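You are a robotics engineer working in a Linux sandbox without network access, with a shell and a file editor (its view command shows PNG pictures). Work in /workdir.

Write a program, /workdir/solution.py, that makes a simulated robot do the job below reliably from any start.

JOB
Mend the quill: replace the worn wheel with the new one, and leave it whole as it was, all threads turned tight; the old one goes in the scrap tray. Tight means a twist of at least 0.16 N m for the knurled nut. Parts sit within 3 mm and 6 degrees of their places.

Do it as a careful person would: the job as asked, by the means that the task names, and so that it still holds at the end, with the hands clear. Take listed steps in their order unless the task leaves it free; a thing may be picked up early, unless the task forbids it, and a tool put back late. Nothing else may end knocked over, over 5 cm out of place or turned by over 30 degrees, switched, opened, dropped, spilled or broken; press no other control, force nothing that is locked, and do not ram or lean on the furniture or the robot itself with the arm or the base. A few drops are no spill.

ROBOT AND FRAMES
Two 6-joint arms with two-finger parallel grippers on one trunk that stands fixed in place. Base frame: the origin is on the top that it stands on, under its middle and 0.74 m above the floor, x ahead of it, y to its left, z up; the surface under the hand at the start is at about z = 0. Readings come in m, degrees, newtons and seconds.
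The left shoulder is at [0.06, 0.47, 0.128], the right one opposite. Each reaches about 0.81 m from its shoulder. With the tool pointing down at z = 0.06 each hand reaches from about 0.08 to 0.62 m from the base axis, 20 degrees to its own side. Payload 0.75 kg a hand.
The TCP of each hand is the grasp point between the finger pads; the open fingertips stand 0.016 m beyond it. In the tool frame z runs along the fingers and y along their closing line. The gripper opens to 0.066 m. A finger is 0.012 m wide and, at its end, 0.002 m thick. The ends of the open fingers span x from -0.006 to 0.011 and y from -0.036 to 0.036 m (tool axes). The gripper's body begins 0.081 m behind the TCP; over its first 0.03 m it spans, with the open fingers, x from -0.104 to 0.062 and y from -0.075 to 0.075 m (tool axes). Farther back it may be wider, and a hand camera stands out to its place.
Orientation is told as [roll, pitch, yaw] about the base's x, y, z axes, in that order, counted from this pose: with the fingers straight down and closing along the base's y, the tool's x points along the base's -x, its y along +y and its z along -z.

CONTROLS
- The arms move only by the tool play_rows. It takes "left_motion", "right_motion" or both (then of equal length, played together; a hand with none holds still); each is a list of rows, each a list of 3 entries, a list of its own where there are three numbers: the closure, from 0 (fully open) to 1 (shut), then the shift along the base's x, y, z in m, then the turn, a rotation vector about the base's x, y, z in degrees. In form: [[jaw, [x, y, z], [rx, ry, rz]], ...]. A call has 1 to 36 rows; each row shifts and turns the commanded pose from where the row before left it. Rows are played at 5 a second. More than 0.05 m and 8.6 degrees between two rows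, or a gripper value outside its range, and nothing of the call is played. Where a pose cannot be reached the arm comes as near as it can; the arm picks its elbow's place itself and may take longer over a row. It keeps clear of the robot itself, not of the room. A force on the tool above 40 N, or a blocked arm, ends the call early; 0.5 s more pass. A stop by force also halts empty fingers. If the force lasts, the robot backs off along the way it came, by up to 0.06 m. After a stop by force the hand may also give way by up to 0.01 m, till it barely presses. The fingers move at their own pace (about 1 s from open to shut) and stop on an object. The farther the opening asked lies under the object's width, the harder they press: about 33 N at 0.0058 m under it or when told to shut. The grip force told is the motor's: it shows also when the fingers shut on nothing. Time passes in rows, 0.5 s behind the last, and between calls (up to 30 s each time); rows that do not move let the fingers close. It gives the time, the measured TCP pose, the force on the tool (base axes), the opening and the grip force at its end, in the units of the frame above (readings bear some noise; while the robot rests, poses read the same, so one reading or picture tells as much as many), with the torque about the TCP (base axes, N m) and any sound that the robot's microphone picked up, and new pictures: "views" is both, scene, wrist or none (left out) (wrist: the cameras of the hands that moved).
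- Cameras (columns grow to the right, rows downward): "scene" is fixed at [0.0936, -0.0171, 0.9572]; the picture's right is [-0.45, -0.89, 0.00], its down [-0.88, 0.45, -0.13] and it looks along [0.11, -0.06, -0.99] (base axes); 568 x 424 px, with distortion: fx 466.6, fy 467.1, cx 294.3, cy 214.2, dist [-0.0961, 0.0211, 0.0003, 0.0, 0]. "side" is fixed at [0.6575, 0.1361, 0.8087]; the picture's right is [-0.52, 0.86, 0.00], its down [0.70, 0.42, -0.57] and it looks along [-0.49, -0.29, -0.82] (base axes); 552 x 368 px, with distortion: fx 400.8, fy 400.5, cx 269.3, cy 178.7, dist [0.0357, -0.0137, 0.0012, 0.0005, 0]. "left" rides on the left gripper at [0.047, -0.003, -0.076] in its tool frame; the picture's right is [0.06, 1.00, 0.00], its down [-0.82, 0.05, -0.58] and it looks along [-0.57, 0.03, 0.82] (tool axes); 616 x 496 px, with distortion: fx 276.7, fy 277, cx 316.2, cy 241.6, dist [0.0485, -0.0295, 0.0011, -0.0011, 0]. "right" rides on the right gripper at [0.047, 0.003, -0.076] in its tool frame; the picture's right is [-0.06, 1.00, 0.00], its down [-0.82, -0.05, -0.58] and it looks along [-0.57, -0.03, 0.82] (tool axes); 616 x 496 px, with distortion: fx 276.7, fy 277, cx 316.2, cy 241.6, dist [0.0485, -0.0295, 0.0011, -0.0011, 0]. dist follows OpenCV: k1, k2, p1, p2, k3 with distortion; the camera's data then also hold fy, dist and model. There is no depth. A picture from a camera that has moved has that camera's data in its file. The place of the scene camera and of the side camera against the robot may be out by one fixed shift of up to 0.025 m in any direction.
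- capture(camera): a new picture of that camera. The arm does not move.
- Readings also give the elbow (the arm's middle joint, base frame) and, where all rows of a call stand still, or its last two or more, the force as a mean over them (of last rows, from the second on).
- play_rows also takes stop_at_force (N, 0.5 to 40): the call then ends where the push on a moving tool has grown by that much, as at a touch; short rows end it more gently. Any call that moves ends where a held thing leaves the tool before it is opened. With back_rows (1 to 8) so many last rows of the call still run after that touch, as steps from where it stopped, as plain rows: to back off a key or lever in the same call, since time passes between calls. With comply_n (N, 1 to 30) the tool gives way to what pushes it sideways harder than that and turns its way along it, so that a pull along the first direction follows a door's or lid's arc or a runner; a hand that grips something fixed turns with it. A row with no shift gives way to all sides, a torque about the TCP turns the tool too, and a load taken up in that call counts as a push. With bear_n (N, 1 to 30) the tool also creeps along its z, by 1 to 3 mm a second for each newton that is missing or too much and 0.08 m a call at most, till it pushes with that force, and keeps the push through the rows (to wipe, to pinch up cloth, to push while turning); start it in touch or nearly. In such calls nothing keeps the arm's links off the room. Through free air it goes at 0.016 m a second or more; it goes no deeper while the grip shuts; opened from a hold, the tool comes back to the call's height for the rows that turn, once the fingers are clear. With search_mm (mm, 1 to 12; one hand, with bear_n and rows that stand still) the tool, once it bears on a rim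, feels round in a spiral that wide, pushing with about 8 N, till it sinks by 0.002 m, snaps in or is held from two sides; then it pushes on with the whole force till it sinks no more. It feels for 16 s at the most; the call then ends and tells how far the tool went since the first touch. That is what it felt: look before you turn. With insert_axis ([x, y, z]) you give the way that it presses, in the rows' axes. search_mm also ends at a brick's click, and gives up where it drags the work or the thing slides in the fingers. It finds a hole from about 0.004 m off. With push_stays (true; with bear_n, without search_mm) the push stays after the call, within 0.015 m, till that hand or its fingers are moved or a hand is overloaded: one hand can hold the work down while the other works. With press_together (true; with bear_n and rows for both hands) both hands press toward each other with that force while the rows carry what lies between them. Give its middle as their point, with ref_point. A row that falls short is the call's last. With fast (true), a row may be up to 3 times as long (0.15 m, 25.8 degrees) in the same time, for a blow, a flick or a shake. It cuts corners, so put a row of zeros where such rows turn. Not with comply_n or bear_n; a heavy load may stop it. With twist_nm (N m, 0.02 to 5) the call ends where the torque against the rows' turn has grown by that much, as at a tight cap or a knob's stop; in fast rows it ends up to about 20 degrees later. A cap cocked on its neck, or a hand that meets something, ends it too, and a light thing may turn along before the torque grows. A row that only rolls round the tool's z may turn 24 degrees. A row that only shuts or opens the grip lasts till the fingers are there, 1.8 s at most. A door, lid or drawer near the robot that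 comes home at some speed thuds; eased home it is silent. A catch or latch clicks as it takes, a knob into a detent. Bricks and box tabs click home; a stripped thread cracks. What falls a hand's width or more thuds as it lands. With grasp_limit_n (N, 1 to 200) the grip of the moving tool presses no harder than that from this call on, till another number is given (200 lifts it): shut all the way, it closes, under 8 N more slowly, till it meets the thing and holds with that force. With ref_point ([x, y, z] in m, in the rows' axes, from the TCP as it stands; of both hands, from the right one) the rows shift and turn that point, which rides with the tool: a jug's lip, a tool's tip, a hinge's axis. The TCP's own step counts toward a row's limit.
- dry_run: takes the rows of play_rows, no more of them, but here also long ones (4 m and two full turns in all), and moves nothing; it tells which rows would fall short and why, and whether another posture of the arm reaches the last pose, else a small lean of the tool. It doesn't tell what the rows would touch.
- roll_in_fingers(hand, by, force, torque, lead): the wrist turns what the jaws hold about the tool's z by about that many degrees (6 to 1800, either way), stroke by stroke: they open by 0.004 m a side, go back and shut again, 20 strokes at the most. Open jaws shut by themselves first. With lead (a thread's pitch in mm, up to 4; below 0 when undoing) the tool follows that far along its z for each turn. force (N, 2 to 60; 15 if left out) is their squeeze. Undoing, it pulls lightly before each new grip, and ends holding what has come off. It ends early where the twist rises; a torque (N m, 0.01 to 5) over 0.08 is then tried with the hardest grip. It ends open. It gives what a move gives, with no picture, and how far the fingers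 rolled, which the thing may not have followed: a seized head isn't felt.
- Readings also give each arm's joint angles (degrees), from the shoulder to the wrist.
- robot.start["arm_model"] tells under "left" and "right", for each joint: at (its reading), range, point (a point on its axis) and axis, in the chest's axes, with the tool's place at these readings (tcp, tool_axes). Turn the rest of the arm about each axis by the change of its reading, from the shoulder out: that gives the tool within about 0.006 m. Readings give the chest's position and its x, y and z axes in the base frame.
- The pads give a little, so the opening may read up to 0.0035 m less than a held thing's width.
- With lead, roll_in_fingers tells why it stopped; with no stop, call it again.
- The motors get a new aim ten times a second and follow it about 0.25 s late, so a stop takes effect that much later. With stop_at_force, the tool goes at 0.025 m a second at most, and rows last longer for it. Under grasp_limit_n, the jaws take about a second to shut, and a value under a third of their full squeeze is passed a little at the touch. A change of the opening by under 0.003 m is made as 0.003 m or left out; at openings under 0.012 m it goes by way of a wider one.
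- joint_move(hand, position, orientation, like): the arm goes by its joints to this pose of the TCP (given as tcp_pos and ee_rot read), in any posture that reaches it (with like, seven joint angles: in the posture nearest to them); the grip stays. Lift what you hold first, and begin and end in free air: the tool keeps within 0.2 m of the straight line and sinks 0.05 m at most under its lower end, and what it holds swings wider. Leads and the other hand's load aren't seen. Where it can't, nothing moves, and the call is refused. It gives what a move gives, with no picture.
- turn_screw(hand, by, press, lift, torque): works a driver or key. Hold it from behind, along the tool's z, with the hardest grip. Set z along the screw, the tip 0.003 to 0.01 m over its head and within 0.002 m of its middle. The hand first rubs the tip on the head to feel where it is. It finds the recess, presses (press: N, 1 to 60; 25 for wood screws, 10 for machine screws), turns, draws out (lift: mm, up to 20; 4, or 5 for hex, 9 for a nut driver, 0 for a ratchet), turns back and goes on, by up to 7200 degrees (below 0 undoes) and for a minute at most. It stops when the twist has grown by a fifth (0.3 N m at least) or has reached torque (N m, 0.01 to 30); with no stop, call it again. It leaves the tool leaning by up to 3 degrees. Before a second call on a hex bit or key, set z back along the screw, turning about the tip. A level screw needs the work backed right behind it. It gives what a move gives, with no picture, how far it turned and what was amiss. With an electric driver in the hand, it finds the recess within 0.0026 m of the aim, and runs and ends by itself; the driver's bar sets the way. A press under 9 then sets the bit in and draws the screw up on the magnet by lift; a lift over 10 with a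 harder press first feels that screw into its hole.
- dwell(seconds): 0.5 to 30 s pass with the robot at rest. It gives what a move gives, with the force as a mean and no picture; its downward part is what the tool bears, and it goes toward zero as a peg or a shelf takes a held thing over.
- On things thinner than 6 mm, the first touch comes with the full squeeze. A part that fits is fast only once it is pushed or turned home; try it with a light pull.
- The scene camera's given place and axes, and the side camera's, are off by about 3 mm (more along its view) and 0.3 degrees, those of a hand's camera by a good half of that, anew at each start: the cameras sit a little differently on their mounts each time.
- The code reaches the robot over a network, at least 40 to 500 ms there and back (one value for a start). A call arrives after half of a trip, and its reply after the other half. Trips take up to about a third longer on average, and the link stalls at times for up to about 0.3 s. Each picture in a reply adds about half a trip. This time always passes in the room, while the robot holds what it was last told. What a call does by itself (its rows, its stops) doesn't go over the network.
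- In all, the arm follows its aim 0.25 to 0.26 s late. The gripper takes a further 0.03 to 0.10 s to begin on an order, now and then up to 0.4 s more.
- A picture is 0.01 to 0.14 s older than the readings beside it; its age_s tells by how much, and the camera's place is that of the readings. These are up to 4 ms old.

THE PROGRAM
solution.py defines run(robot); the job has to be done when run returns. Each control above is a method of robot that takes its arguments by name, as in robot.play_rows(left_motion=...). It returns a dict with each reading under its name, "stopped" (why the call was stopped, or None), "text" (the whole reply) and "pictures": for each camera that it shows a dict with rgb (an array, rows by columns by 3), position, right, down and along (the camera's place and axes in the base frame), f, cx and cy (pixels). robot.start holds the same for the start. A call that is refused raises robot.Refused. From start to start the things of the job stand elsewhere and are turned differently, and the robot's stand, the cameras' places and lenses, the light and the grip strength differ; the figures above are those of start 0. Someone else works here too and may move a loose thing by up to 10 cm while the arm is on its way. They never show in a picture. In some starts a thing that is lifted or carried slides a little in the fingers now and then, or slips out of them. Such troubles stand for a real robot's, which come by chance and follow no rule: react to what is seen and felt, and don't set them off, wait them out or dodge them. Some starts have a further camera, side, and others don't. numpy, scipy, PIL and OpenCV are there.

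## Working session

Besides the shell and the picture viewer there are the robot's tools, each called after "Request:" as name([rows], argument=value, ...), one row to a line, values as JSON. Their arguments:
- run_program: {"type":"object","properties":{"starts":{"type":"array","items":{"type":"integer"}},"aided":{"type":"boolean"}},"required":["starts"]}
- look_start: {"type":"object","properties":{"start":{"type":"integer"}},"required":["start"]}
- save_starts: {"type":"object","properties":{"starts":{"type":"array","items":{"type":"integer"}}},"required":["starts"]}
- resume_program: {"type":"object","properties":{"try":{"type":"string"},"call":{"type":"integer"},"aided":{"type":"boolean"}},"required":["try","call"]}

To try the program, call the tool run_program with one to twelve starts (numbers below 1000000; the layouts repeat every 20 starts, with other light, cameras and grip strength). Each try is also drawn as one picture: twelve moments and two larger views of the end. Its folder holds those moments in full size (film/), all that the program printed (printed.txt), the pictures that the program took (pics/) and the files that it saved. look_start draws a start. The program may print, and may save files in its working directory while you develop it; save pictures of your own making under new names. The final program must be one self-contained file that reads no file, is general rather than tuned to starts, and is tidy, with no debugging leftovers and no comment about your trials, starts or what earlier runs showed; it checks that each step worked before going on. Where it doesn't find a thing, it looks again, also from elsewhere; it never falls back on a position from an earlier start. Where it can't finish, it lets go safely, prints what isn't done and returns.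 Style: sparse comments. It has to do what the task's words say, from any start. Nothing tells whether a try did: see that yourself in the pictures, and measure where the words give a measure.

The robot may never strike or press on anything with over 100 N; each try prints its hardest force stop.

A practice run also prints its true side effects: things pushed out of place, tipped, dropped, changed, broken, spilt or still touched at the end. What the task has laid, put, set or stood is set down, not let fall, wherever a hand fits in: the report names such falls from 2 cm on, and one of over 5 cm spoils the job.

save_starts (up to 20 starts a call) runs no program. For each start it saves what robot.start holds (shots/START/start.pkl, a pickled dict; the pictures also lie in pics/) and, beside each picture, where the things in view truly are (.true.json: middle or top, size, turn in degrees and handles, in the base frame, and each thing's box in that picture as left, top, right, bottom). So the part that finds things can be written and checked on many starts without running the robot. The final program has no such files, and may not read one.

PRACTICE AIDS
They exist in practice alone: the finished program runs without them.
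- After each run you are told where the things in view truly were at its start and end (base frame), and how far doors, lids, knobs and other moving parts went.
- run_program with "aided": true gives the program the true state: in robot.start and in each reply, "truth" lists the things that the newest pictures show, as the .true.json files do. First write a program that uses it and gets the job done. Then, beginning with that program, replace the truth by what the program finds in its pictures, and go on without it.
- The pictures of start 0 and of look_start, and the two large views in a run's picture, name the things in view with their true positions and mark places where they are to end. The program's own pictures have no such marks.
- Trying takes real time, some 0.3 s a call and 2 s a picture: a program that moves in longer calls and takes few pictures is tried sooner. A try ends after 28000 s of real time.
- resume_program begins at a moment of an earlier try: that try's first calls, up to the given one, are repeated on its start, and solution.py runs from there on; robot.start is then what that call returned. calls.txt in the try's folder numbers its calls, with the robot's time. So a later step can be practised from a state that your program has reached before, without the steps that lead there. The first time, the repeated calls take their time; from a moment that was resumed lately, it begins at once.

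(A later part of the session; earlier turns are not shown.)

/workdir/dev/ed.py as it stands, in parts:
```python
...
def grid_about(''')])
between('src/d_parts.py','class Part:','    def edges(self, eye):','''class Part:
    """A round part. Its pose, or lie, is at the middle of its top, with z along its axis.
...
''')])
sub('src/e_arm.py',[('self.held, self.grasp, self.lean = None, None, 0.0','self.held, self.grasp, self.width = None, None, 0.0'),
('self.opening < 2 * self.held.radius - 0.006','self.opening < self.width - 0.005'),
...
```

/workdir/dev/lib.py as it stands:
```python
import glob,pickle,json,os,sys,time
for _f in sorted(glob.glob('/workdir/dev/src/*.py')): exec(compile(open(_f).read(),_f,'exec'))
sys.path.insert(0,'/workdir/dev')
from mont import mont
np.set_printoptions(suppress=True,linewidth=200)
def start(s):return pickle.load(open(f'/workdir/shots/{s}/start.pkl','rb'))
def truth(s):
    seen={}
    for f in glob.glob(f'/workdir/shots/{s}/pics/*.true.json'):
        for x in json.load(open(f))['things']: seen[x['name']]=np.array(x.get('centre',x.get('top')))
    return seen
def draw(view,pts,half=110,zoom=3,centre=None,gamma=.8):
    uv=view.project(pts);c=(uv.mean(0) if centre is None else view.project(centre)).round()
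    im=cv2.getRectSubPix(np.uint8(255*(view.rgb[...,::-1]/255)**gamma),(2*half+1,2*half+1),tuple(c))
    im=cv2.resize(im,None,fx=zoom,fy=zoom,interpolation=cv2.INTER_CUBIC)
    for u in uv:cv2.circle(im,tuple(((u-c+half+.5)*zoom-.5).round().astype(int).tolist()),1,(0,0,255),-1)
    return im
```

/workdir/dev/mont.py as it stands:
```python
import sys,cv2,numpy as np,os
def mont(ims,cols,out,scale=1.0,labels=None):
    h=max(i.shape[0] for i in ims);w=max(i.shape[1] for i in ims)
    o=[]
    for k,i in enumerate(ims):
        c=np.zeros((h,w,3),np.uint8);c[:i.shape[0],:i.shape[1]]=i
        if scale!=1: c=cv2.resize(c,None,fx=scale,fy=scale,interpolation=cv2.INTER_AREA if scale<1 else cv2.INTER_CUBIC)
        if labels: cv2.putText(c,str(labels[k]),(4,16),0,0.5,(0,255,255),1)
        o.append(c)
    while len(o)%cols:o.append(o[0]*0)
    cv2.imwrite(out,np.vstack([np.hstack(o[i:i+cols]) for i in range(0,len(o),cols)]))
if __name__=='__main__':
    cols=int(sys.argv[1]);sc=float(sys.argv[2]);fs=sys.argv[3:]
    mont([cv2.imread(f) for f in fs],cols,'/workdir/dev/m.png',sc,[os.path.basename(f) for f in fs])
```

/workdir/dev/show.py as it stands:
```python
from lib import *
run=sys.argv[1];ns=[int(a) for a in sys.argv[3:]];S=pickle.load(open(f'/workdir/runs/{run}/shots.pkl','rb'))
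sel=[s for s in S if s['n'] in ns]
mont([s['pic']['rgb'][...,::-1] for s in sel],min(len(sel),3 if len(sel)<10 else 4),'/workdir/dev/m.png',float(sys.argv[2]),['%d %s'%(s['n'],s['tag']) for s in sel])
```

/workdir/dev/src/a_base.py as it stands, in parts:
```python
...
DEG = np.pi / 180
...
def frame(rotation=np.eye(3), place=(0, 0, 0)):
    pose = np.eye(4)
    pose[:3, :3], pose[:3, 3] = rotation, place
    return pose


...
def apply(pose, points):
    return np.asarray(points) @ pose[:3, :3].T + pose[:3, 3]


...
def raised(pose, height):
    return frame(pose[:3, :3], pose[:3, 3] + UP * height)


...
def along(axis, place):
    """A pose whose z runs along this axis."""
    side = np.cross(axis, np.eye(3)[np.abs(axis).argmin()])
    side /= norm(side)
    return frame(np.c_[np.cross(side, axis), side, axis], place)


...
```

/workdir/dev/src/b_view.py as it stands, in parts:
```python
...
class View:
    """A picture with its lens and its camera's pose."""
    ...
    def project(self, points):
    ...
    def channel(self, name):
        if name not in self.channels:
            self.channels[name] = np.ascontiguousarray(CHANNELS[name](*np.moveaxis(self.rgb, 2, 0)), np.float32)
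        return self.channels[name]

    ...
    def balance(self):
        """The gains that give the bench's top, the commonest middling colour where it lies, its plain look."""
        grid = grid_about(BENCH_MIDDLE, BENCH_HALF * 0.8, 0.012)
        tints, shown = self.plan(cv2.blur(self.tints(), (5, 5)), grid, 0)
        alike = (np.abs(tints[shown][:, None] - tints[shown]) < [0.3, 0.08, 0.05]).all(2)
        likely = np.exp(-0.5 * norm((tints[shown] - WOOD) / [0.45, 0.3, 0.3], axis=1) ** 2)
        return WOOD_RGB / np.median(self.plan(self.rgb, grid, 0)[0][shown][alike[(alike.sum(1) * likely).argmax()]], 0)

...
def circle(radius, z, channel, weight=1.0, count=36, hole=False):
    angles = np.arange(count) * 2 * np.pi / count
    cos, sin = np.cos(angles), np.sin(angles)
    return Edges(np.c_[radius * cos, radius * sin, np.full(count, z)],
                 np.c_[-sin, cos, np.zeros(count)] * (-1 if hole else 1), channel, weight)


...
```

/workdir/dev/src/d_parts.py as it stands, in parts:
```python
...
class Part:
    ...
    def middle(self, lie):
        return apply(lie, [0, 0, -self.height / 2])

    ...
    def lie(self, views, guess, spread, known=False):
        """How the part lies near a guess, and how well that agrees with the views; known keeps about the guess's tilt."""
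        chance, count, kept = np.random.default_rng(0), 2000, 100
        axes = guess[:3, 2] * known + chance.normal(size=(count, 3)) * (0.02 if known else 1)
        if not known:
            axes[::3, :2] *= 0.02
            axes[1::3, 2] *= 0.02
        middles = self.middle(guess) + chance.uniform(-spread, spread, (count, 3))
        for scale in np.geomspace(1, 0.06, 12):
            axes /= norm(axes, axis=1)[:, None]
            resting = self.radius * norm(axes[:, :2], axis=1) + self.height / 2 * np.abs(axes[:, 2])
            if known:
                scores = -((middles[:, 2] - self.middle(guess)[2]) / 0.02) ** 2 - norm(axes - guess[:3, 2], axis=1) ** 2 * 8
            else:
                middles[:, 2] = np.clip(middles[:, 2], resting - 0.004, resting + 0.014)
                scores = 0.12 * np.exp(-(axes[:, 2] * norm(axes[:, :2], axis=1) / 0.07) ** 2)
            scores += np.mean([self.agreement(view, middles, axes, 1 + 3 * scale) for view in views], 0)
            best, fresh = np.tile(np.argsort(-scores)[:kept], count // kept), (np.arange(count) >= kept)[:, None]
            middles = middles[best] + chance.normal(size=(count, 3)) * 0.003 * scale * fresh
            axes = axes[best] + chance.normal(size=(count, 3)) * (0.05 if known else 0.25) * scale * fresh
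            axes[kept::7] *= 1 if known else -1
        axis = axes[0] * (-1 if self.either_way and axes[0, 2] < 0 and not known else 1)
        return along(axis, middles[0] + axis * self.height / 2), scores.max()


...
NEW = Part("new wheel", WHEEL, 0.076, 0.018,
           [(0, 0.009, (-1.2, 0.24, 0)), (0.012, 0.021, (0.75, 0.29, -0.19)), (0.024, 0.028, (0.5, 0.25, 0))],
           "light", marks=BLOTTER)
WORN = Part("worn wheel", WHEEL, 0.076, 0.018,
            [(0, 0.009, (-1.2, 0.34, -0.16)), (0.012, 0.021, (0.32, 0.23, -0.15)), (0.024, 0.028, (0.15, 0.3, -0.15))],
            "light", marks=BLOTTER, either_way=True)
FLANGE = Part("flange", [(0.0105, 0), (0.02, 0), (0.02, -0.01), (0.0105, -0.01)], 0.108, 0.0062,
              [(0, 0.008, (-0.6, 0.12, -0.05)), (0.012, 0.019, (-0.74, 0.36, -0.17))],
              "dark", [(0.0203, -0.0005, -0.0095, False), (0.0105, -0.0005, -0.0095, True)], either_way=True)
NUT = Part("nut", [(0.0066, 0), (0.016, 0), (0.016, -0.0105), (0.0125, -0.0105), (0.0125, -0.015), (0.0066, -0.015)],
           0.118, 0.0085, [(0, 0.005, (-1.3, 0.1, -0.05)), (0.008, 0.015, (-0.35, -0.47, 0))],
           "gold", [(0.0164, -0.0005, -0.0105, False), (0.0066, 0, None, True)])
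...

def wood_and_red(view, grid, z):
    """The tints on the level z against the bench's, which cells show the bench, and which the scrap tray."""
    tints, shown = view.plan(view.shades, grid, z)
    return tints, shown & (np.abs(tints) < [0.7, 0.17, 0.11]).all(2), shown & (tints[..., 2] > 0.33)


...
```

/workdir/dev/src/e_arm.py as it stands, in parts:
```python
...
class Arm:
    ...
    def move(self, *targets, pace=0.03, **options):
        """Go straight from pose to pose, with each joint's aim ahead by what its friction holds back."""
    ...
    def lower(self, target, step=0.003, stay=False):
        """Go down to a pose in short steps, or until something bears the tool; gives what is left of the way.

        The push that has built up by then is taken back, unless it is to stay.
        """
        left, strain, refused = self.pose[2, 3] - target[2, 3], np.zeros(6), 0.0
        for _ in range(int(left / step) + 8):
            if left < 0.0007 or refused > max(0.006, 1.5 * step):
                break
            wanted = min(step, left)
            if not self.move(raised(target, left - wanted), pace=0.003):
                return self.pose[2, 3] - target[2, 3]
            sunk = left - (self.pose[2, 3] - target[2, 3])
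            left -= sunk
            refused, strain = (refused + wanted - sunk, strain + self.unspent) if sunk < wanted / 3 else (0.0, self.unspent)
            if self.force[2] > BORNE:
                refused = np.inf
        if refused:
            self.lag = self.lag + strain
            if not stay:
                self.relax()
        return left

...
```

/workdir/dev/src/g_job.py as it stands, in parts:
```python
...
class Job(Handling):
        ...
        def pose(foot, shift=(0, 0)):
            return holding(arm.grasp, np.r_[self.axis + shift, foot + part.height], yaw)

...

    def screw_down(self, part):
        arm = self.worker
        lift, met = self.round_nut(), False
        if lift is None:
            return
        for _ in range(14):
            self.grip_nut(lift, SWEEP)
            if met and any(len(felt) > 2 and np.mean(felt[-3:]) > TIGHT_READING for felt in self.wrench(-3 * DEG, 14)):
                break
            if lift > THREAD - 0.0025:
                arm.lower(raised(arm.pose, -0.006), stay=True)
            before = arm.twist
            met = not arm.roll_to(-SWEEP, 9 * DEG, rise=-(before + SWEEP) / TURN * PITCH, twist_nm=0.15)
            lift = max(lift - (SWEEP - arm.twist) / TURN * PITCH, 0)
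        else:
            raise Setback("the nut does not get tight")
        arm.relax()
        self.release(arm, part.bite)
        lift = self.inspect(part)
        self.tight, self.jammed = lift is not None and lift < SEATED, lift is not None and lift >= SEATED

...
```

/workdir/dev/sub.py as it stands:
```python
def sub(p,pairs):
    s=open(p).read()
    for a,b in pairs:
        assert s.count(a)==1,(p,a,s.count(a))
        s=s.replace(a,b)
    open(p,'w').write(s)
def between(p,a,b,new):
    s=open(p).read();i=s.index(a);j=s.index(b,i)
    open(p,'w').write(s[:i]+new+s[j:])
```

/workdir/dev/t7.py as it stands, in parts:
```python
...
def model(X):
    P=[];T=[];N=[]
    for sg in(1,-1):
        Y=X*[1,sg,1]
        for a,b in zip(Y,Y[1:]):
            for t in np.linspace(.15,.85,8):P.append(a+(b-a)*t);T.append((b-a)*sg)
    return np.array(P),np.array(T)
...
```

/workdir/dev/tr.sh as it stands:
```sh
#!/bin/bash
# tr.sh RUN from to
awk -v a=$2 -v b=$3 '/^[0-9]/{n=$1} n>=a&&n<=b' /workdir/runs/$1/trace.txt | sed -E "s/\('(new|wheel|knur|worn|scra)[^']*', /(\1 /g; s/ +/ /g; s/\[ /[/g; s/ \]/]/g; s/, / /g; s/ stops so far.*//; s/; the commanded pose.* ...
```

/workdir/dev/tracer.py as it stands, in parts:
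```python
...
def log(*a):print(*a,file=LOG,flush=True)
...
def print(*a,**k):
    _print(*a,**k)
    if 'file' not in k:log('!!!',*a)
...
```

```bash
cd /workdir; grep checkpoint runs/025_start69/trace.txt | tail -5; bash dev/tr.sh 025_start69 566 600 200 | sed 's/screw_down/sd/; s/fit_on.slide_on/so/'
```

```text
=== checkpoint slide_on_fla_526 call 526
=== checkpoint fit_on_nut_555 call 555
=== checkpoint slide_on_nut_569 call 569
=== checkpoint screw_down_nut_590 call 590
=== checkpoint recover_nut_620 call 620
566 t867 l take.come_round.lower.move tcp [-134.9 85.7 24.7] yaw 21 tilt [-0. 0.] F [1.5 -1.3 5.1] Tz -0.03 op 0.0549 0.0 
 lower left -0.6
567 t868 l pick.take.close_on.relax tcp [-135.6 85.4 24.4] yaw 21 tilt [0.1 -0.] F [-0.3 -1.1 1.4] Tz 0.06 op 0.0549 0.0 
568 t870 l pick.take.close_on.grip tcp [-135.5 85.5 24.4] yaw 21 tilt [-0. -0.1] F [0.1 1.1 -0.8] Tz 0.01 op 0.0312 32.9 
569 t871 l fetch.pick.lift.move tcp [-135.3 85.6 59.5] yaw 20 tilt [-0.1 0.2] foot [-136.3 85.3 35.9] ax [0.1 -0.2] F [0.2 0.4 -7.7] Tz -0.02 op 0.0312 33.1 
=== checkpoint slide_on_nut_569 call 569
570 t872 l so.travel.move tcp [-135.1 82.1 179.3] yaw 21 tilt [0.1 -0.1] foot [-136. 81.7 155.6] ax [-0.1 0.1] F [0. -0.6 -7.2] Tz -0.01 op 0.0312 32.9 
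571 t876 l so.travel.move tcp [0.6 -0.2 173.4] yaw -66 tilt [-1.8 1.2] foot [-0.6 1.2 149.8] ax [1.8 -1.2] F [-9. 18.6 -6.6] Tz 0.01 op 0.0312 33.4 
 travel miss [0.17 0.66 -2.71 1.2 1.83 -0.18]
572 t876 l so.examine.look tcp [1.6 0.1 173.3] yaw -66 tilt [-1.8 1.2] foot [0.4 1.5 149.7] ax [1.8 -1.2] F [-5.8 12.2 -3.8] Tz 0.05 op 0.0312 33.3 
 truth [(new [0.265 0.0 0.092] 0) (wheel [0.265 0.0 0.113] 180) (knur [0.266 0.001 0.157] 3) (worn [0.268 -0.292 0.02] 0) (scra [0.269 -0.288 0.013] 0)]
 fit nut moved [-0.79 0.01 0.9 0.03 -0.81 -0.] share 0.69
573 t878 l so.settle tcp [-0.7 -0.6 166.7] yaw -66 tilt [-0.9 1.7] foot [-1. 0.1 142.2] ax [0.6 -1.] F [11. -21.5 4.4] Tz -0.03 op 0.0312 33.3 
574 t878 l so.settle tcp [-0.6 -1.4 169.1] yaw -66 tilt [-0.4 0.9] foot [-0.7 -1.1 144.6] ax [0.1 -0.1] F [9.7 -22.4 4.6] Tz -0.02 op 0.0312 32.8 
575 t879 l so.settle tcp [1.4 -0.4 169.4] yaw -66 tilt [-0.4 0.6] foot [1.2 -0.2 144.9] ax [0.1 0.2] F [9.9 -23. 4.3] Tz 0.02 op 0.0312 33.5 
576 t880 l so.settle tcp [-1.9 -1.3 166.4] yaw -66 tilt [-0. 1.] foot [-1.9 -0.9 141.9] ax [-0.3 -0.2] F [8.1 -16.3 4.3] Tz -0.02 op 0.0312 32.9 
577 t881 l so.settle tcp [-1.5 -0.6 166.4] yaw -66 tilt [-0.2 1.] foot [-1.6 -0.2 141.9] ax [-0.2 -0.3] F [2.4 -6.8 -4.] Tz 0.02 op 0.0312 32.9 
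578 t882 l so.settle tcp [1. -0.6 166.8] yaw -66 tilt [-0.5 0.5] foot [0.8 -0.4 142.3] ax [0.1 0.3] F [5.1 -9.9 1.5] Tz 0.0 op 0.0312 33.3 
579 t883 l so.lower.move tcp [0.1 -0.1 161.2] yaw -66 tilt [-0.6 0.8] foot [-0.1 0.2 136.7] ax [0.3 0.] F [8.3 -18.1 4.4] Tz 0.04 op 0.0312 32.7 
 lower left -1.8
580 t884 l so.lower.move tcp [-1.4 -0.8 158.1] yaw -67 tilt [-0.4 0.8] foot [-1.5 -0.5 133.6] ax [0.1 -0.1] F [8.8 -18.1 3.9] Tz -0.03 op 0.0312 33.4 
581 t885 l so.lower.move tcp [-0.9 0. 155.8] yaw -66 tilt [-0.1 1.] foot [-0.9 0.4 131.3] ax [-0.2 -0.3] F [9.1 -21.6 4.3] Tz -0.02 op 0.0312 32.9 
582 t886 l so.lower.move tcp [-0.1 -0.5 153.9] yaw -66 tilt [-0.2 0.5] foot [-0.2 -0.4 129.3] ax [-0.1 0.3] F [6.5 -19.7 3.9] Tz -0.01 op 0.0312 33.3 
583 t886 l so.lower.move tcp [-0.1 -0.7 153.] yaw -66 tilt [-0.3 0.3] foot [-0.2 -0.6 128.4] ax [-0. 0.4] F [4.7 -13.9 6.6] Tz -0.02 op 0.0312 33.0 
584 t887 l so.lower.move tcp [-0.1 -0.7 153.] yaw -66 tilt [-0.3 0.3] foot [-0.2 -0.6 128.4] ax [-0. 0.4] F [-3.1 4.7 -4.9] Tz 0.04 op 0.0312 32.8 
585 t888 l so.lower.move tcp [-0.1 -0.7 153.] yaw -66 tilt [-0.2 0.5] foot [-0.1 -0.6 128.5] ax [-0.1 0.3] F [-5.5 9.9 -6.2] Tz 0.03 op 0.0312 32.8 
586 t889 l so.lower.move tcp [-0.1 -0.8 153.] yaw -66 tilt [-0.2 0.5] foot [-0.1 -0.6 128.5] ax [-0.1 0.3] F [0.9 -5.7 4.4] Tz 0.02 op 0.0312 32.9 
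587 t889 l so.lower.move tcp [-0.1 -0.8 153.] yaw -66 tilt [-0.2 0.5] foot [-0.2 -0.7 128.5] ax [-0.1 0.3] F [-2.8 2.8 0.1] Tz -0.05 op 0.0312 32.8 
588 t890 l so.lower.relax tcp [-0.1 -0.8 153.] yaw -66 tilt [-0.3 0.6] foot [-0.2 -0.6 128.5] ax [-0.1 0.2] F [-1.3 2.9 -7.6] Tz 0.0 op 0.0312 33.1 
 lower left 2.0
589 t892 l fit_on.release.grip tcp [-1. -1. 153.1] yaw -66 tilt [-0.5 0.4] F [1.9 -3.3 1.2] Tz 0.0 op 0.0441 0.0 
590 t893 l fit_on.release.lift.move tcp [0.1 -0.5 188.] yaw -66 tilt [0. -0.2] F [-8.3 17.4 -8.3] Tz -0.03 op 0.0441 0.0 
=== checkpoint sd_nut_590 call 590
591 t894 l round_nut.inspect.travel.move tcp [0.2 -0.2 181.] yaw -66 tilt [-0.1 0.2] F [8.2 -18.5 5.8] Tz 0.01 op 0.0441 0.0 
 travel miss [0.22 -0.22 0.99 0.19 0.14 -0.07]
592 t895 l round_nut.inspect.sight.look tcp [0.1 -0.1 180.7] yaw -66 tilt [-0.1 0.2] F [8.2 -18.4 5.1] Tz 0.0 op 0.0441 0.1 
 truth [(new [0.265 0.0 0.092] 0) (wheel [0.265 0.0 0.113] 180) (knur [0.265 0.0 0.136] 0) (worn [0.268 -0.292 0.02] 0) (scra [0.269 -0.288 0.013] 0)]
 learn surprise [-2.38 1.62 0.04 -0.56 -0.81 0.09]
 sight True
 fit nut moved [-0.53 -0.84 9.34 -0. 0. 0.] share 0.73
593 t896 l round_nut.inspect.travel.move tcp [0.1 1.2 177.6] yaw -26 tilt [1. 1.1] F [2.5 -4.6 -0.8] Tz -0.05 op 0.0441 0.0 
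 travel miss [0.12 1.18 -2.42 1.1 -1.02 -0.01]
594 t897 l round_nut.inspect.sight.look tcp [0. 1.1 177.8] yaw -26 tilt [1.1 1.1] F [3.1 -4.8 -1.8] Tz -0.02 op 0.0441 0.1 
 truth [(new [0.265 0.0 0.092] 0) (wheel [0.265 0.0 0.113] 180) (knur [0.265 0.0 0.136] 0) (worn [0.268 -0.292 0.02] 0) (scra [0.269 -0.288 0.013] 0)]
 learn surprise [1.1 0.23 -0.11 0.04 0.37 0.02]
 sight True
 fit nut moved [0.39 -0.99 8.89 -0. 0. 0.] share 0.70
 inspect nut 0.009112752549563924
595 t898 l sd.round_nut.come_round.settle tcp [0.9 -0.8 171.3] yaw -26 tilt [0.4 0.3] F [4.5 -10.4 6.] Tz 0.03 op 0.0441 0.0 
596 t899 l sd.round_nut.come_round.settle tcp [1.5 -1. 165.3] yaw -26 tilt [0.2 0.2] F [5.6 -10.6 5.2] Tz -0.03 op 0.0441 0.0 
597 t900 l round_nut.come_round.lower.move tcp [2.7 -0.6 157.3] yaw -26 tilt [-0.1 0.1] F [9.7 -18.8 4.9] Tz -0.02 op 0.0441 0.1 
598 t901 l round_nut.come_round.lower.move tcp [1. -1.7 152.5] yaw -26 tilt [-0.1 -0.] F [8.6 -18.7 4.7] Tz 0.01 op 0.0441 0.0 
599 t902 l round_nut.come_round.lower.move tcp [0.7 -1. 149.2] yaw -26 tilt [-0.2 0.2] F [8.4 -19.4 3.3] Tz 0.0 op 0.0441 0.0 
 lower left -2.4
600 t903 l sd.grip_nut.relax tcp [0.6 -0.7 145.3] yaw -26 tilt [-0.2 0.3] F [6.9 -16.1 4.2] Tz -0.01 op 0.0441 0.0 
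```

```bash
cd /workdir; for r in runs/023_start* runs/025_start6{4,5,7,8,9} runs/025_start7{1,2,3}; do echo -n "${r:5}: "; awk '/checkpoint screw_down/{if(n++)exit} n&&/(close_on.grip|screw_down.roll_to|screw_down.lower.move)/{gsub(/\[ +/,"[");gsub(/ +\]/,"]"); for(i=1;i<=NF;i++)if($i=="tcp")z=$(i+3); sub(/\]/,"",z); k=($4~/roll_to/)?"R":($4~/lower/)?"l":"| g"; if(c++<16)printf "%s%s ",k,z}END{print ""}' $r/trace.txt; done
```

```text
023_start39: | g152.6 l152. l151.7 l151.6 R149.7 | g149.9 R148.4 | g147.9 R146.6 | g146.4 R145. | g144. R142.7 | g142.5 R141.2 | g138.9 
023_start50: | g149.6 l149.5 R147.5 | g149.9 l149.8 l149.7 R147.4 | g147.6 R146.1 | g146.4 R145. | g144.4 R143.2 | g144.9 R143.8 | g142.2 
023_start51: | g151.2 l151.2 R149.5 | g151.1 R149.4 | g145.6 R144.3 | g144.5 R143. | g145.9 R144.5 | g141.2 R139.9 | g140.5 R139.5 | g141.7 
023_start52: | g151.2 l151.1 l151.1 l151.1 R149.3 | g149.7 l149.6 l149.6 l149.6 R147.6 | g148.5 R147.3 | g147.5 R146.3 | g145.1 R144.1 
023_start53: | g151.5 l151.4 l151.4 l151.4 R149.8 | g148.7 l148.6 l148.6 l148.6 R146.9 | g148.9 R147.3 | g146.3 R144.5 | g145.1 R143.6 
023_start54: | g150.1 l150.1 l150. R148.2 | g150.3 l150.2 l150.1 R147.9 | g148.1 R147.4 | g146.2 R144.8 | g144.4 R143. | g143.9 R142.6 
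023_start55: | g149.8 l149.8 l149.8 l149.7 R147.2 | g151.7 l151.7 l151.7 l151.7 R150.1 | g146.7 R145.1 | g149.9 R148.6 | g146. R144.9 
023_start56: | g151.7 l151.5 l151.4 l151.4 R149.2 | g148.6 l148.4 l148.4 l148.4 R146.7 | g147.7 R146.3 | g145.3 R144.4 | g144.9 R143.9 
023_start57: | g149.2 l149.1 l149.1 R146.7 | g148.2 R147. | g148.9 R147.7 | g144.5 R143.3 | g142.8 R141.7 | g143.3 R142.1 | g142.2 R141.4 
023_start58: | g149.1 l149.1 l149. R147.3 | g148.9 R147.9 | g147.3 R145.8 | g146.6 R144.9 | g144.6 R143.2 | g143.1 R141.7 | g139.2 R138.3 
023_start60: | g150.9 l150.3 l150.2 l150.2 R148.5 | g150.4 l150.4 l150.3 l150.3 R148.1 | g148.7 R146.9 | g147.6 R146.2 | g144.6 R143.4 
023_start61: | g149.1 l149.1 l149.1 l149.1 R147.2 | g148.4 R147.1 | g146.9 R145.7 | g145.8 R144.8 | g144.6 R143.4 | g141.9 R140.6 | g140.8 
025_start64: | g150.4 l150.3 l150.1 l150. R147.9 | g148.6 R147.6 | g150.4 R149.2 | g145.9 R144.8 | g143.4 R142.2 | g142.9 R141.8 | g141.7 
025_start65: | g149.3 l149.2 l149.2 l149.1 R147. | g148.6 R147.8 | g147.9 R146.4 | g144.7 R143.8 | g145.4 R144. | g143. R141.6 | g141.5 
025_start67: | g145.9 R144.5 | g145.5 R144.1 | g143.9 R142.7 | g142.5 R141.7 | g139.7 R138.4 | g139.5 R138.1 | g140. R138.7 | g142.1 
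025_start68: | g148.8 l148.7 l148.6 R146.4 | g147.7 R146.6 | g147.6 R146.3 | g145.1 R143.8 | g142.9 R141.8 | g142.4 R141.3 | g141. R140.1 
025_start69: | g151.1 l150.8 l151.3 R154.4 | g148.4 
025_start71: | g149.6 l149.5 l149.5 l149.5 R147.8 | g148.9 l148.8 l148.7 R146. | g147.3 R146.5 | g145.5 R144.6 | g145. R144.1 | g143.4 
025_start72: | g147. R145.2 | g145.8 R144.3 | g142.8 R141.5 | g142.3 R141.3 | g142.1 R140.7 | g141.3 R140.3 | g143.7 R142.8 | g142.9 
025_start73: | g143.9 R143.3 | g144.3 R143.2 | g143.4 R142.5 | g139.9 R138.9 | g140.2 R138.9 | g140.2 R139.2 | g139.9 R139.4 | g141.6 
```

```bash
cd /workdir
grep -h DROP runs/025_start{63,65,66,70,71,72,73,74}/trace.txt runs/024*/trace.txt | awk '{print $2,$NF}' | tr '\n' ' '; cd dev; cat > t26.py <<'E'
from lib import *
cases=[]
for run in sorted(glob.glob('/workdir/runs/025_*')):
    S=pickle.load(open(run+'/shots.pkl','rb'))
    q=None
    for s in S:
        for t in s['truth'] or []:
            if q is None and t['name'][:4] in('worn','knur','whee') and 'centre' in t:q=np.array(t['centre'][:2])
    L=[s for s in S if 'locate' in s['tag'] and 'guesses' not in s['tag']]
    for k in range(0,len(L)-2,3):
        g=L[k:k+3];c=np.mean([s['pose'][:2,3] for s in g],0)
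        T={t['name'][:4]:t for s in g for t in s['truth'] or [] if 'centre' in t}
        for key,part in(('knur',NUT),('whee',FLANGE),('new ',NEW),('worn',WORN)):
            t=T.get(key)
            if t and t['centre'][2]<.05 and norm(np.array(t['centre'][:2])-c)<.03:
                m=np.array(t['centre']);m[:2]+=g[0]['axis']-q
                cases.append(dict(run=run[-2:],n=g[0]['n'],part=part.name,mid=m,tilt=t['tilt'],pics=[s['pic'] for s in g],cams=[s['cam'] for s in g],side=g[0]['pose']))
    G=View(S[0]['pic']).balance() if S[0]['tag']!='scene' else None
pickle.dump(cases,open('cases2.pkl','wb'))
print(len(cases),[(c['run'],c['n'],c['part'][:3],c['tilt']) for c in cases if c['part']=='nut'])
E
python3 t26.py; python3 - <<'E'
import pickle
c=pickle.load(open('/workdir/dev/cases.pkl','rb'));print(type(c),len(c),c[0].keys() if isinstance(c[0],dict) else c[0])
E
cat t24.py
```

```text
nut 0.182] nut 0.026] nut 0.175] flange 0.077] flange 0.176] flange 0.074] worn 0.152] nut 0.157] nut 0.185] flange 0.066] flange 0.172] flange 0.169] flange ] flange 0.182] nut 0.181] nut 0.074] nut 0.171] nut 0.131] nut 0.147] nut 0.183] nut 0.158] nut 0.156] nut 0.189] nut ] nut 0.184] worn 0.165] worn 0.135] new ] new 0.104] new 0.105] 64 [('63', 417, 'nut', 90), ('63', 427, 'nut', 90), ('64', 139, 'nut', 180), ('64', 324, 'nut', 180), ('64', 357, 'nut', 90), ('64', 367, 'nut', 90), ('64', 401, 'nut', 0), ('64', 411, 'nut', 0), ('64', 445, 'nut', 0), ('64', 455, 'nut', 0), ('67', 333, 'nut', 0), ('67', 342, 'nut', 0), ('67', 375, 'nut', 0), ('67', 385, 'nut', 0), ('67', 418, 'nut', 180), ('67', 427, 'nut', 180), ('67', 492, 'nut', 180), ('67', 502, 'nut', 180), ('67', 537, 'nut', 180), ('67', 547, 'nut', 180), ('68', 279, 'nut', 0), ('68', 288, 'nut', 0), ('68', 359, 'nut', 0), ('68',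 368, 'nut', 0), ('68', 398, 'nut', 0), ('68', 407, 'nut', 0), ('68', 438, 'nut', 0), ('68', 447, 'nut', 0), ('72', 296, 'nut', 0), ('72', 306, 'nut', 0), ('72', 342, 'nut', 0), ('72', 352, 'nut', 0), ('72', 405, 'nut', 180), ('72', 414, 'nut', 180), ('72', 490, 'nut', 180), ('72', 499, 'nut', 180)]
<class 'list'> 20 dict_keys(['run', 'name', 'scene', 'views', 'first', 'cal', 't'])
from lib import *
BY={p.name:p for p in PARTS};C=pickle.load(open('cases.pkl','rb'))
def one(k):
    c=C[k];g=View(c['cal']['pic']).balance();V=[]
    for s in c['views'][:3]:v=View(s['pic'],g);v.pose=s['cam'];V.append(v)
    part=BY[c['name']];p=np.array(c['t']['centre'])+np.r_[c['scene']['shift'],0]
    t=time.time();lie,sc=part.lie(V,frame(place=[*(p[:2]+[.008,-.009]),part.height+.01]),.022);t=time.time()-t
    o=[]
    if len(V)>1:
        for other in (NUT,FLANGE,NEW,WORN):
            o.append(other.lie(V,frame(place=[*p[:2],other.height+.01]),.022)[1] if other is not part else 0)
        ax=c['scene']['axis'];d=(p[:2]-ax)/norm(p[:2]-ax);xy=ax+.055*heading(bearing(d)+1.1)
        o+=[other.lie(V,frame(place=[*xy,other.height+.01]),.022)[1] for other in (FLANGE,WORN)]
    return '%2d %-6s n%d err %s tilt %3.0f/%3d sc %.2f %.0fs'%(k,part.name[:6],len(V),((part.middle(lie)-p)*1e3).round(1),np.arccos(lie[2,2])/DEG,c['t']['tilt'],sc,t)+' '+str(np.round(o,2))
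from multiprocessing import Pool
cv2.setNumThreads(1);print('\n'.join(Pool(2).map(one,range(len(C)))))
```

```bash
cd /workdir/dev; nproc; cat > t27.py <<'E'
from lib import *
C=[c for c in pickle.load(open('cases2.pkl','rb')) if c['part']=='nut' and c['tilt']!=90]
G={}
def views(c):
    V=[]
    for p,cam in zip(c['pics'],c['cams']):
        v=View(p,c['g']);v.pose=cam;V.append(v)
    return V
for c in C:
    if c['run'] not in G:G[c['run']]=View(pickle.load(open(f'/workdir/runs/025_start{c["run"]}/shots.pkl','rb'))[1]['pic']).balance()
    c['g']=G[c['run']]
for c in pickle.load(open('cases.pkl','rb')):
    if c['name']=='nut' and c['t']['tilt'] in(0,180) and len(c['views'])>2:
        C.append(dict(run=c['run'][-2:],n=0,tilt=c['t']['tilt'],mid=np.array(c['t']['centre'])+np.r_[c['scene']['shift'],0],pics=[s['pic'] for s in c['views'][:3]],cams=[s['cam'] for s in c['views'][:3]],g=View(c['cal']['pic']).balance()))
def one(k):
    c=C[k];return NUT.lie(views(c),frame(place=[*(c['mid'][:2]+[.004,-.005]),.025]),.022)
from multiprocessing import Pool
cv2.setNumThreads(1)
for c,r in zip(C,Pool(2).map(one,range(len(C)))):c['lie'],c['score']=r
pickle.dump(C,open('nuts.pkl','wb'))
E
time python3 t27.py; cat > t28.py <<'E'
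from lib import *
C=pickle.load(open('nuts.pkl','rb'))
def step(view,lie):
    mid=NUT.middle(lie);axis=lie[:3,2]*np.sign(lie[2,2]);face=along(axis,mid+axis*(0.0075 if lie[2,2]>0 else 0.003))
    radii=np.arange(0.009,0.01451,0.0005)
    pts=np.stack([circle(r,0,'',count=36).points for r in radii],1)
    px=view.project(apply(face,pts))
    L=map_coordinates(np.log(view.channel('light')+12),[px[...,1],px[...,0]],order=1)
    dip=np.minimum(np.maximum.accumulate(L,1),np.maximum.accumulate(L[:,::-1],1)[:,::-1])-L
    fall=(L[:,:-3]-L[:,3:]).max(1)
    return np.quantile(dip.max(1),.7),np.median(fall),np.median(np.ptp(L,axis=1))
for c in sorted(C,key=lambda c:c['tilt']):
    V=[]
    for p,cam in zip(c['pics'],c['cams']):v=View(p,c['g']);v.pose=cam;V.append(v)
    r=np.array([step(v,c['lie']) for v in V])
    print(c['run'],c['n'],c['tilt'],round(np.arccos(c['lie'][2,2])/DEG),((NUT.middle(c['lie'])-c['mid'])*1e3).round(1),*[r[:,k].round(2) for k in range(3)])
E
python3 t28.py
```

```text
2
64 401 0 0 [-3.2 -1.2 -4.5] [0.04 0.03 0.02] [0.03 0.03 0.02] [0.05 0.06 0.04]
64 411 0 0 [-3.2 -0.9 -4.5] [0.04 0.04 0.01] [0.02 0.02 0.02] [0.05 0.06 0.05]
64 445 0 0 [-0.1 -0.2 -2.2] [0.01 0.02 0.01] [0.01 0.01 0.02] [0.03 0.04 0.05]
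64 455 0 1 [-0.2 -0.3 -3.9] [0.01 0.02 0.03] [0.01 0.02 0.02] [0.04 0.04 0.04]
67 333 0 1 [-2.1  0.6 -4. ] [0.01 0.02 0.01] [0.01 0.02 0.01] [0.04 0.03 0.03]
67 342 0 1 [-1.8  0.4 -4.2] [0.01 0.02 0.02] [0.01 0.02 0.01] [0.04 0.03 0.03]
67 375 0 0 [-0.4  0.4 -4.4] [0.02 0.03 0.04] [0.02 0.04 0.04] [0.05 0.05 0.05]
67 385 0 0 [-0.5  0.6 -4.4] [0.02 0.04 0.03] [0.03 0.04 0.03] [0.05 0.06 0.05]
68 279 0 0 [-0.6  0.1 -4.4] [0.01 0.02 0.02] [0.01 0.02 0.02] [0.04 0.04 0.04]
68 288 0 0 [-0.5  0.3 -4.4] [0.01 0.02 0.02] [0.02 0.02 0.02] [0.03 0.03 0.03]
68 359 0 0 [-0.5  0.4 -4.5] [0.01 0.02 0.02] [0.01 0.02 0.02] [0.03 0.04 0.03]
68 368 0 0 [-0.7  0.1 -4.5] [0.01 0.02 0.02] [0.02 0.02 0.02] [0.04 0.03 0.05]
68 398 0 0 [-0.3 -0.4 -4.4] [0.01 0.02 0.03] [0.02 0.03 0.03] [0.04 0.04 0.04]
68 407 0 1 [-0.3 -0.4 -4.4] [0.01 0.02 0.02] [0.02 0.02 0.02] [0.04 0.04 0.03]
68 438 0 0 [-0.  -0.2 -4.4] [0.01 0.02 0.02] [0.02 0.02 0.02] [0.04 0.03 0.04]
68 447 0 0 [ 0.2 -0.4 -4.4] [0.01 0.02 0.02] [0.01 0.02 0.02] [0.04 0.04 0.03]
72 296 0 0 [-0.3  0.9 -4.5] [0.01 0.01 0.01] [0.01 0.02 0.01] [0.03 0.04 0.03]
72 306 0 0 [-0.5  0.7 -4.4] [0.01 0.01 0.01] [0.01 0.01 0.01] [0.03 0.03 0.03]
72 342 0 0 [ 0.1  0.8 -4.4] [0.01 0.01 0.01] [0.01 0.02 0.01] [0.03 0.03 0.03]
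72 352 0 0 [ 0.   1.  -4.3] [0.   0.01 0.01] [0.   0.01 0.02] [0.03 0.03 0.03]
38 0 0 0 [-1.   1.6 -1.3] [0.01 0.01 0.02] [0.02 0.01 0.02] [0.04 0.03 0.05]
40 0 0 1 [-0.6 -2.1 -0.6] [0.02 0.02 0.02] [0.01 0.02 0.02] [0.03 0.04 0.04]
44 0 0 0 [-1.6  2.4 -0.8] [0.02 0.04 0.03] [0.02 0.04 0.03] [0.06 0.06 0.06]
64 139 180 0 [-1.  -0.3 -4.4] [0.11 0.03 0.03] [0.19 0.23 0.38] [0.2  0.25 0.4 ]
64 324 180 1 [-0.9 -0.2 -4.3] [0.08 0.03 0.05] [0.16 0.25 0.37] [0.16 0.3  0.38]
67 418 180 0 [-0.5  0.2 -4.4] [0.07 0.06 0.04] [0.16 0.24 0.27] [0.18 0.27 0.31]
67 427 180 0 [-0.4  0.2 -4.4] [0.1  0.06 0.03] [0.18 0.26 0.26] [0.2  0.32 0.27]
67 492 180 0 [-0.9 -0.5 -4.4] [0.06 0.03 0.03] [0.18 0.22 0.23] [0.21 0.28 0.29]
67 502 180 1 [-1.2 -0.2 -4.3] [0.07 0.04 0.03] [0.17 0.23 0.22] [0.2  0.26 0.26]
67 537 180 0 [-0.3 -0.9 -4.5] [0.07 0.09 0.03] [0.22 0.23 0.22] [0.26 0.24 0.26]
67 547 180 0 [-0.3 -0.5 -4.4] [0.09 0.04 0.04] [0.21 0.26 0.22] [0.24 0.32 0.28]
72 405 180 0 [-0.5  0.9 -4.5] [0.03 0.02 0.01] [0.12 0.25 0.24] [0.14 0.31 0.29]
72 414 180 179 [-1.1  0.5 -4.3] [0.06 0.02 0.07] [0.15 0.25 0.32] [0.17 0.29 0.35]
72 490 180 0 [-0.5  0.6 -4.5] [0.04 0.02 0.02] [0.17 0.21 0.19] [0.19 0.24 0.26]
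72 499 180 0 [-0.3  0.5 -4.4] [0.04 0.03 0.02] [0.14 0.23 0.23] [0.16 0.26 0.25]
34 0 180 179 [-0.5  1.9 -0.5] [0.06 0.04 0.15] [0.23 0.27 0.28] [0.24 0.29 0.38]
41 0 180 179 [-0.3  1.  -1. ] [0.08 0.07 0.12] [0.25 0.33 0.31] [0.25 0.36 0.4 ]
43 0 180 179 [-1.3  2.4 -0. ] [0.15 0.11 0.11] [0.23 0.32 0.27] [0.24 0.36 0.32]
real	0m40.353s
user	1m9.832s
sys	0m5.640s
```

```bash
cd /workdir/dev; python3 - <<'E'
from sub import *
sub('src/e_arm.py',[("""            if not self.move(raised(target, left - wanted), pace=0.003):""",
"""            if not self.move(raised(self.pose, -wanted) if refused else raised(target, left - wanted), pace=0.003):""")])
sub('src/d_parts.py',[("resting - 0.004, resting + 0.014","resting - 0.001, resting + 0.014"),
("self.middle(guess)[2]) / 0.02) ** 2","self.middle(guess)[2]) / 0.008) ** 2"),
('''def wood_and_red(''','''def boss_is_up(views, lie):
    """Whether the face that the nut turns up has the step of its boss."""
    axis = lie[:3, 2] * np.sign(lie[2, 2])
    face = along(axis, NUT.middle(lie) + 0.005 * axis)
    spokes = apply(face, np.stack([circle(radius, 0, "").points for radius in np.linspace(0.009, 0.0145, 12)]))
    lights = np.log([map_coordinates(view.channel("light") + 12, view.project(spokes).T[::-1], order=1, mode="nearest")
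                     for view in views])
    return np.median((lights[..., :-3] - lights[..., 3:]).max(2)) > 0.09


def wood_and_red(''')])
E
python3 t27.py; cat > t28.py <<'E'
from lib import *
C=pickle.load(open('nuts.pkl','rb'))
src=open('src/d_parts.py').read();a=src.index('def boss_is_up');exec(src[a:src.index('def wood_and_red')].replace(' > 0.09',''))
o={0:[],180:[]}
for c in sorted(C,key=lambda c:c['tilt']):
    V=[]
    for p,cam in zip(c['pics'],c['cams']):v=View(p,c['g']);v.pose=cam;V.append(v)
    o[c['tilt']].append((round(np.arccos(c['lie'][2,2])/DEG),round(float(boss_is_up(V,c['lie'])),2),round(float(c['score']),1)))
print(o)
E
python3 t28.py; cd ..; bash dev/tr.sh 025_start63 426 432 | grep -v "^[0-9]"; cd dev; python3 show.py 025_start63 .8 427 429 431
```

```text
{0: [(1, 0.03, 2.2), (1, 0.02, 2.2), (1, 0.02, 2.4), (1, 0.02, 2.4), (1, 0.02, 2.2), (0, 0.02, 2.1), (0, 0.04, 2.2), (0, 0.03, 2.3), (0, 0.02, 2.2), (0, 0.02, 2.2), (0, 0.02, 2.2), (0, 0.02, 2.2), (0, 0.02, 2.2), (0, 0.02, 2.2), (0, 0.02, 2.3), (0, 0.02, 2.3), (0, 0.01, 2.3), (0, 0.01, 2.2), (0, 0.01, 2.1), (0, 0.01, 2.1), (0, 0.01, 2.4), (0, 0.02, 2.4), (1, 0.04, 2.6)], 180: [(180, 0.29, 2.4), (179, 0.26, 2.4), (180, 0.22, 2.2), (180, 0.23, 2.2), (180, 0.23, 2.3), (180, 0.21, 2.3), (180, 0.21, 2.3), (180, 0.23, 2.3), (180, 0.22, 2.2), (180, 0.23, 2.2), (180, 0.18, 2.2), (180, 0.22, 2.2), (179, 0.26, 2.5), (179, 0.3, 2.6), (179, 0.27, 2.5)]}
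 travel miss [1.63 -0.59 -2.5 0.97 1.92 0.19]
 truth [(new [0.265 0.05 0.092] 0) (wheel [0.265 0.05 0.113] 0) (knur [0.201 0.047 0.016] 90) (worn [0.3 -0.251 0.02] 0) (scra [0.301 -0.25 0.013] 0)]
 travel miss [0.57 -0.32 -2.6 2.34 -1. -0.46]
 truth [(new [0.265 0.05 0.092] 0) (wheel [0.265 0.05 0.113] 0) (knur [0.201 0.047 0.016] 90) (worn [0.3 -0.251 0.02] 0) (scra [0.301 -0.25 0.013] 0)]
 travel miss [-1.17 2.08 0.77 2.19 -0.75 -0.2]
 truth [(new [0.265 0.05 0.092] 0) (wheel [0.265 0.05 0.113] 0) (knur [0.201 0.047 0.016] 90) (worn [0.3 -0.251 0.02] 0) (scra [0.301 -0.25 0.013] 0)]
 lie nut mid [-63.8 -1.8 13.7] axis [1. 0.01 -0.] tilt 90 score 1.80
 way_to None
 way_to None
!!! Stopped: the nut lies where no hand gets at it
 travel miss [2.58 -1.58 2.52 -1.61 1.91 0.52]
!!! Not done: fitting the nut tightening the nut
```

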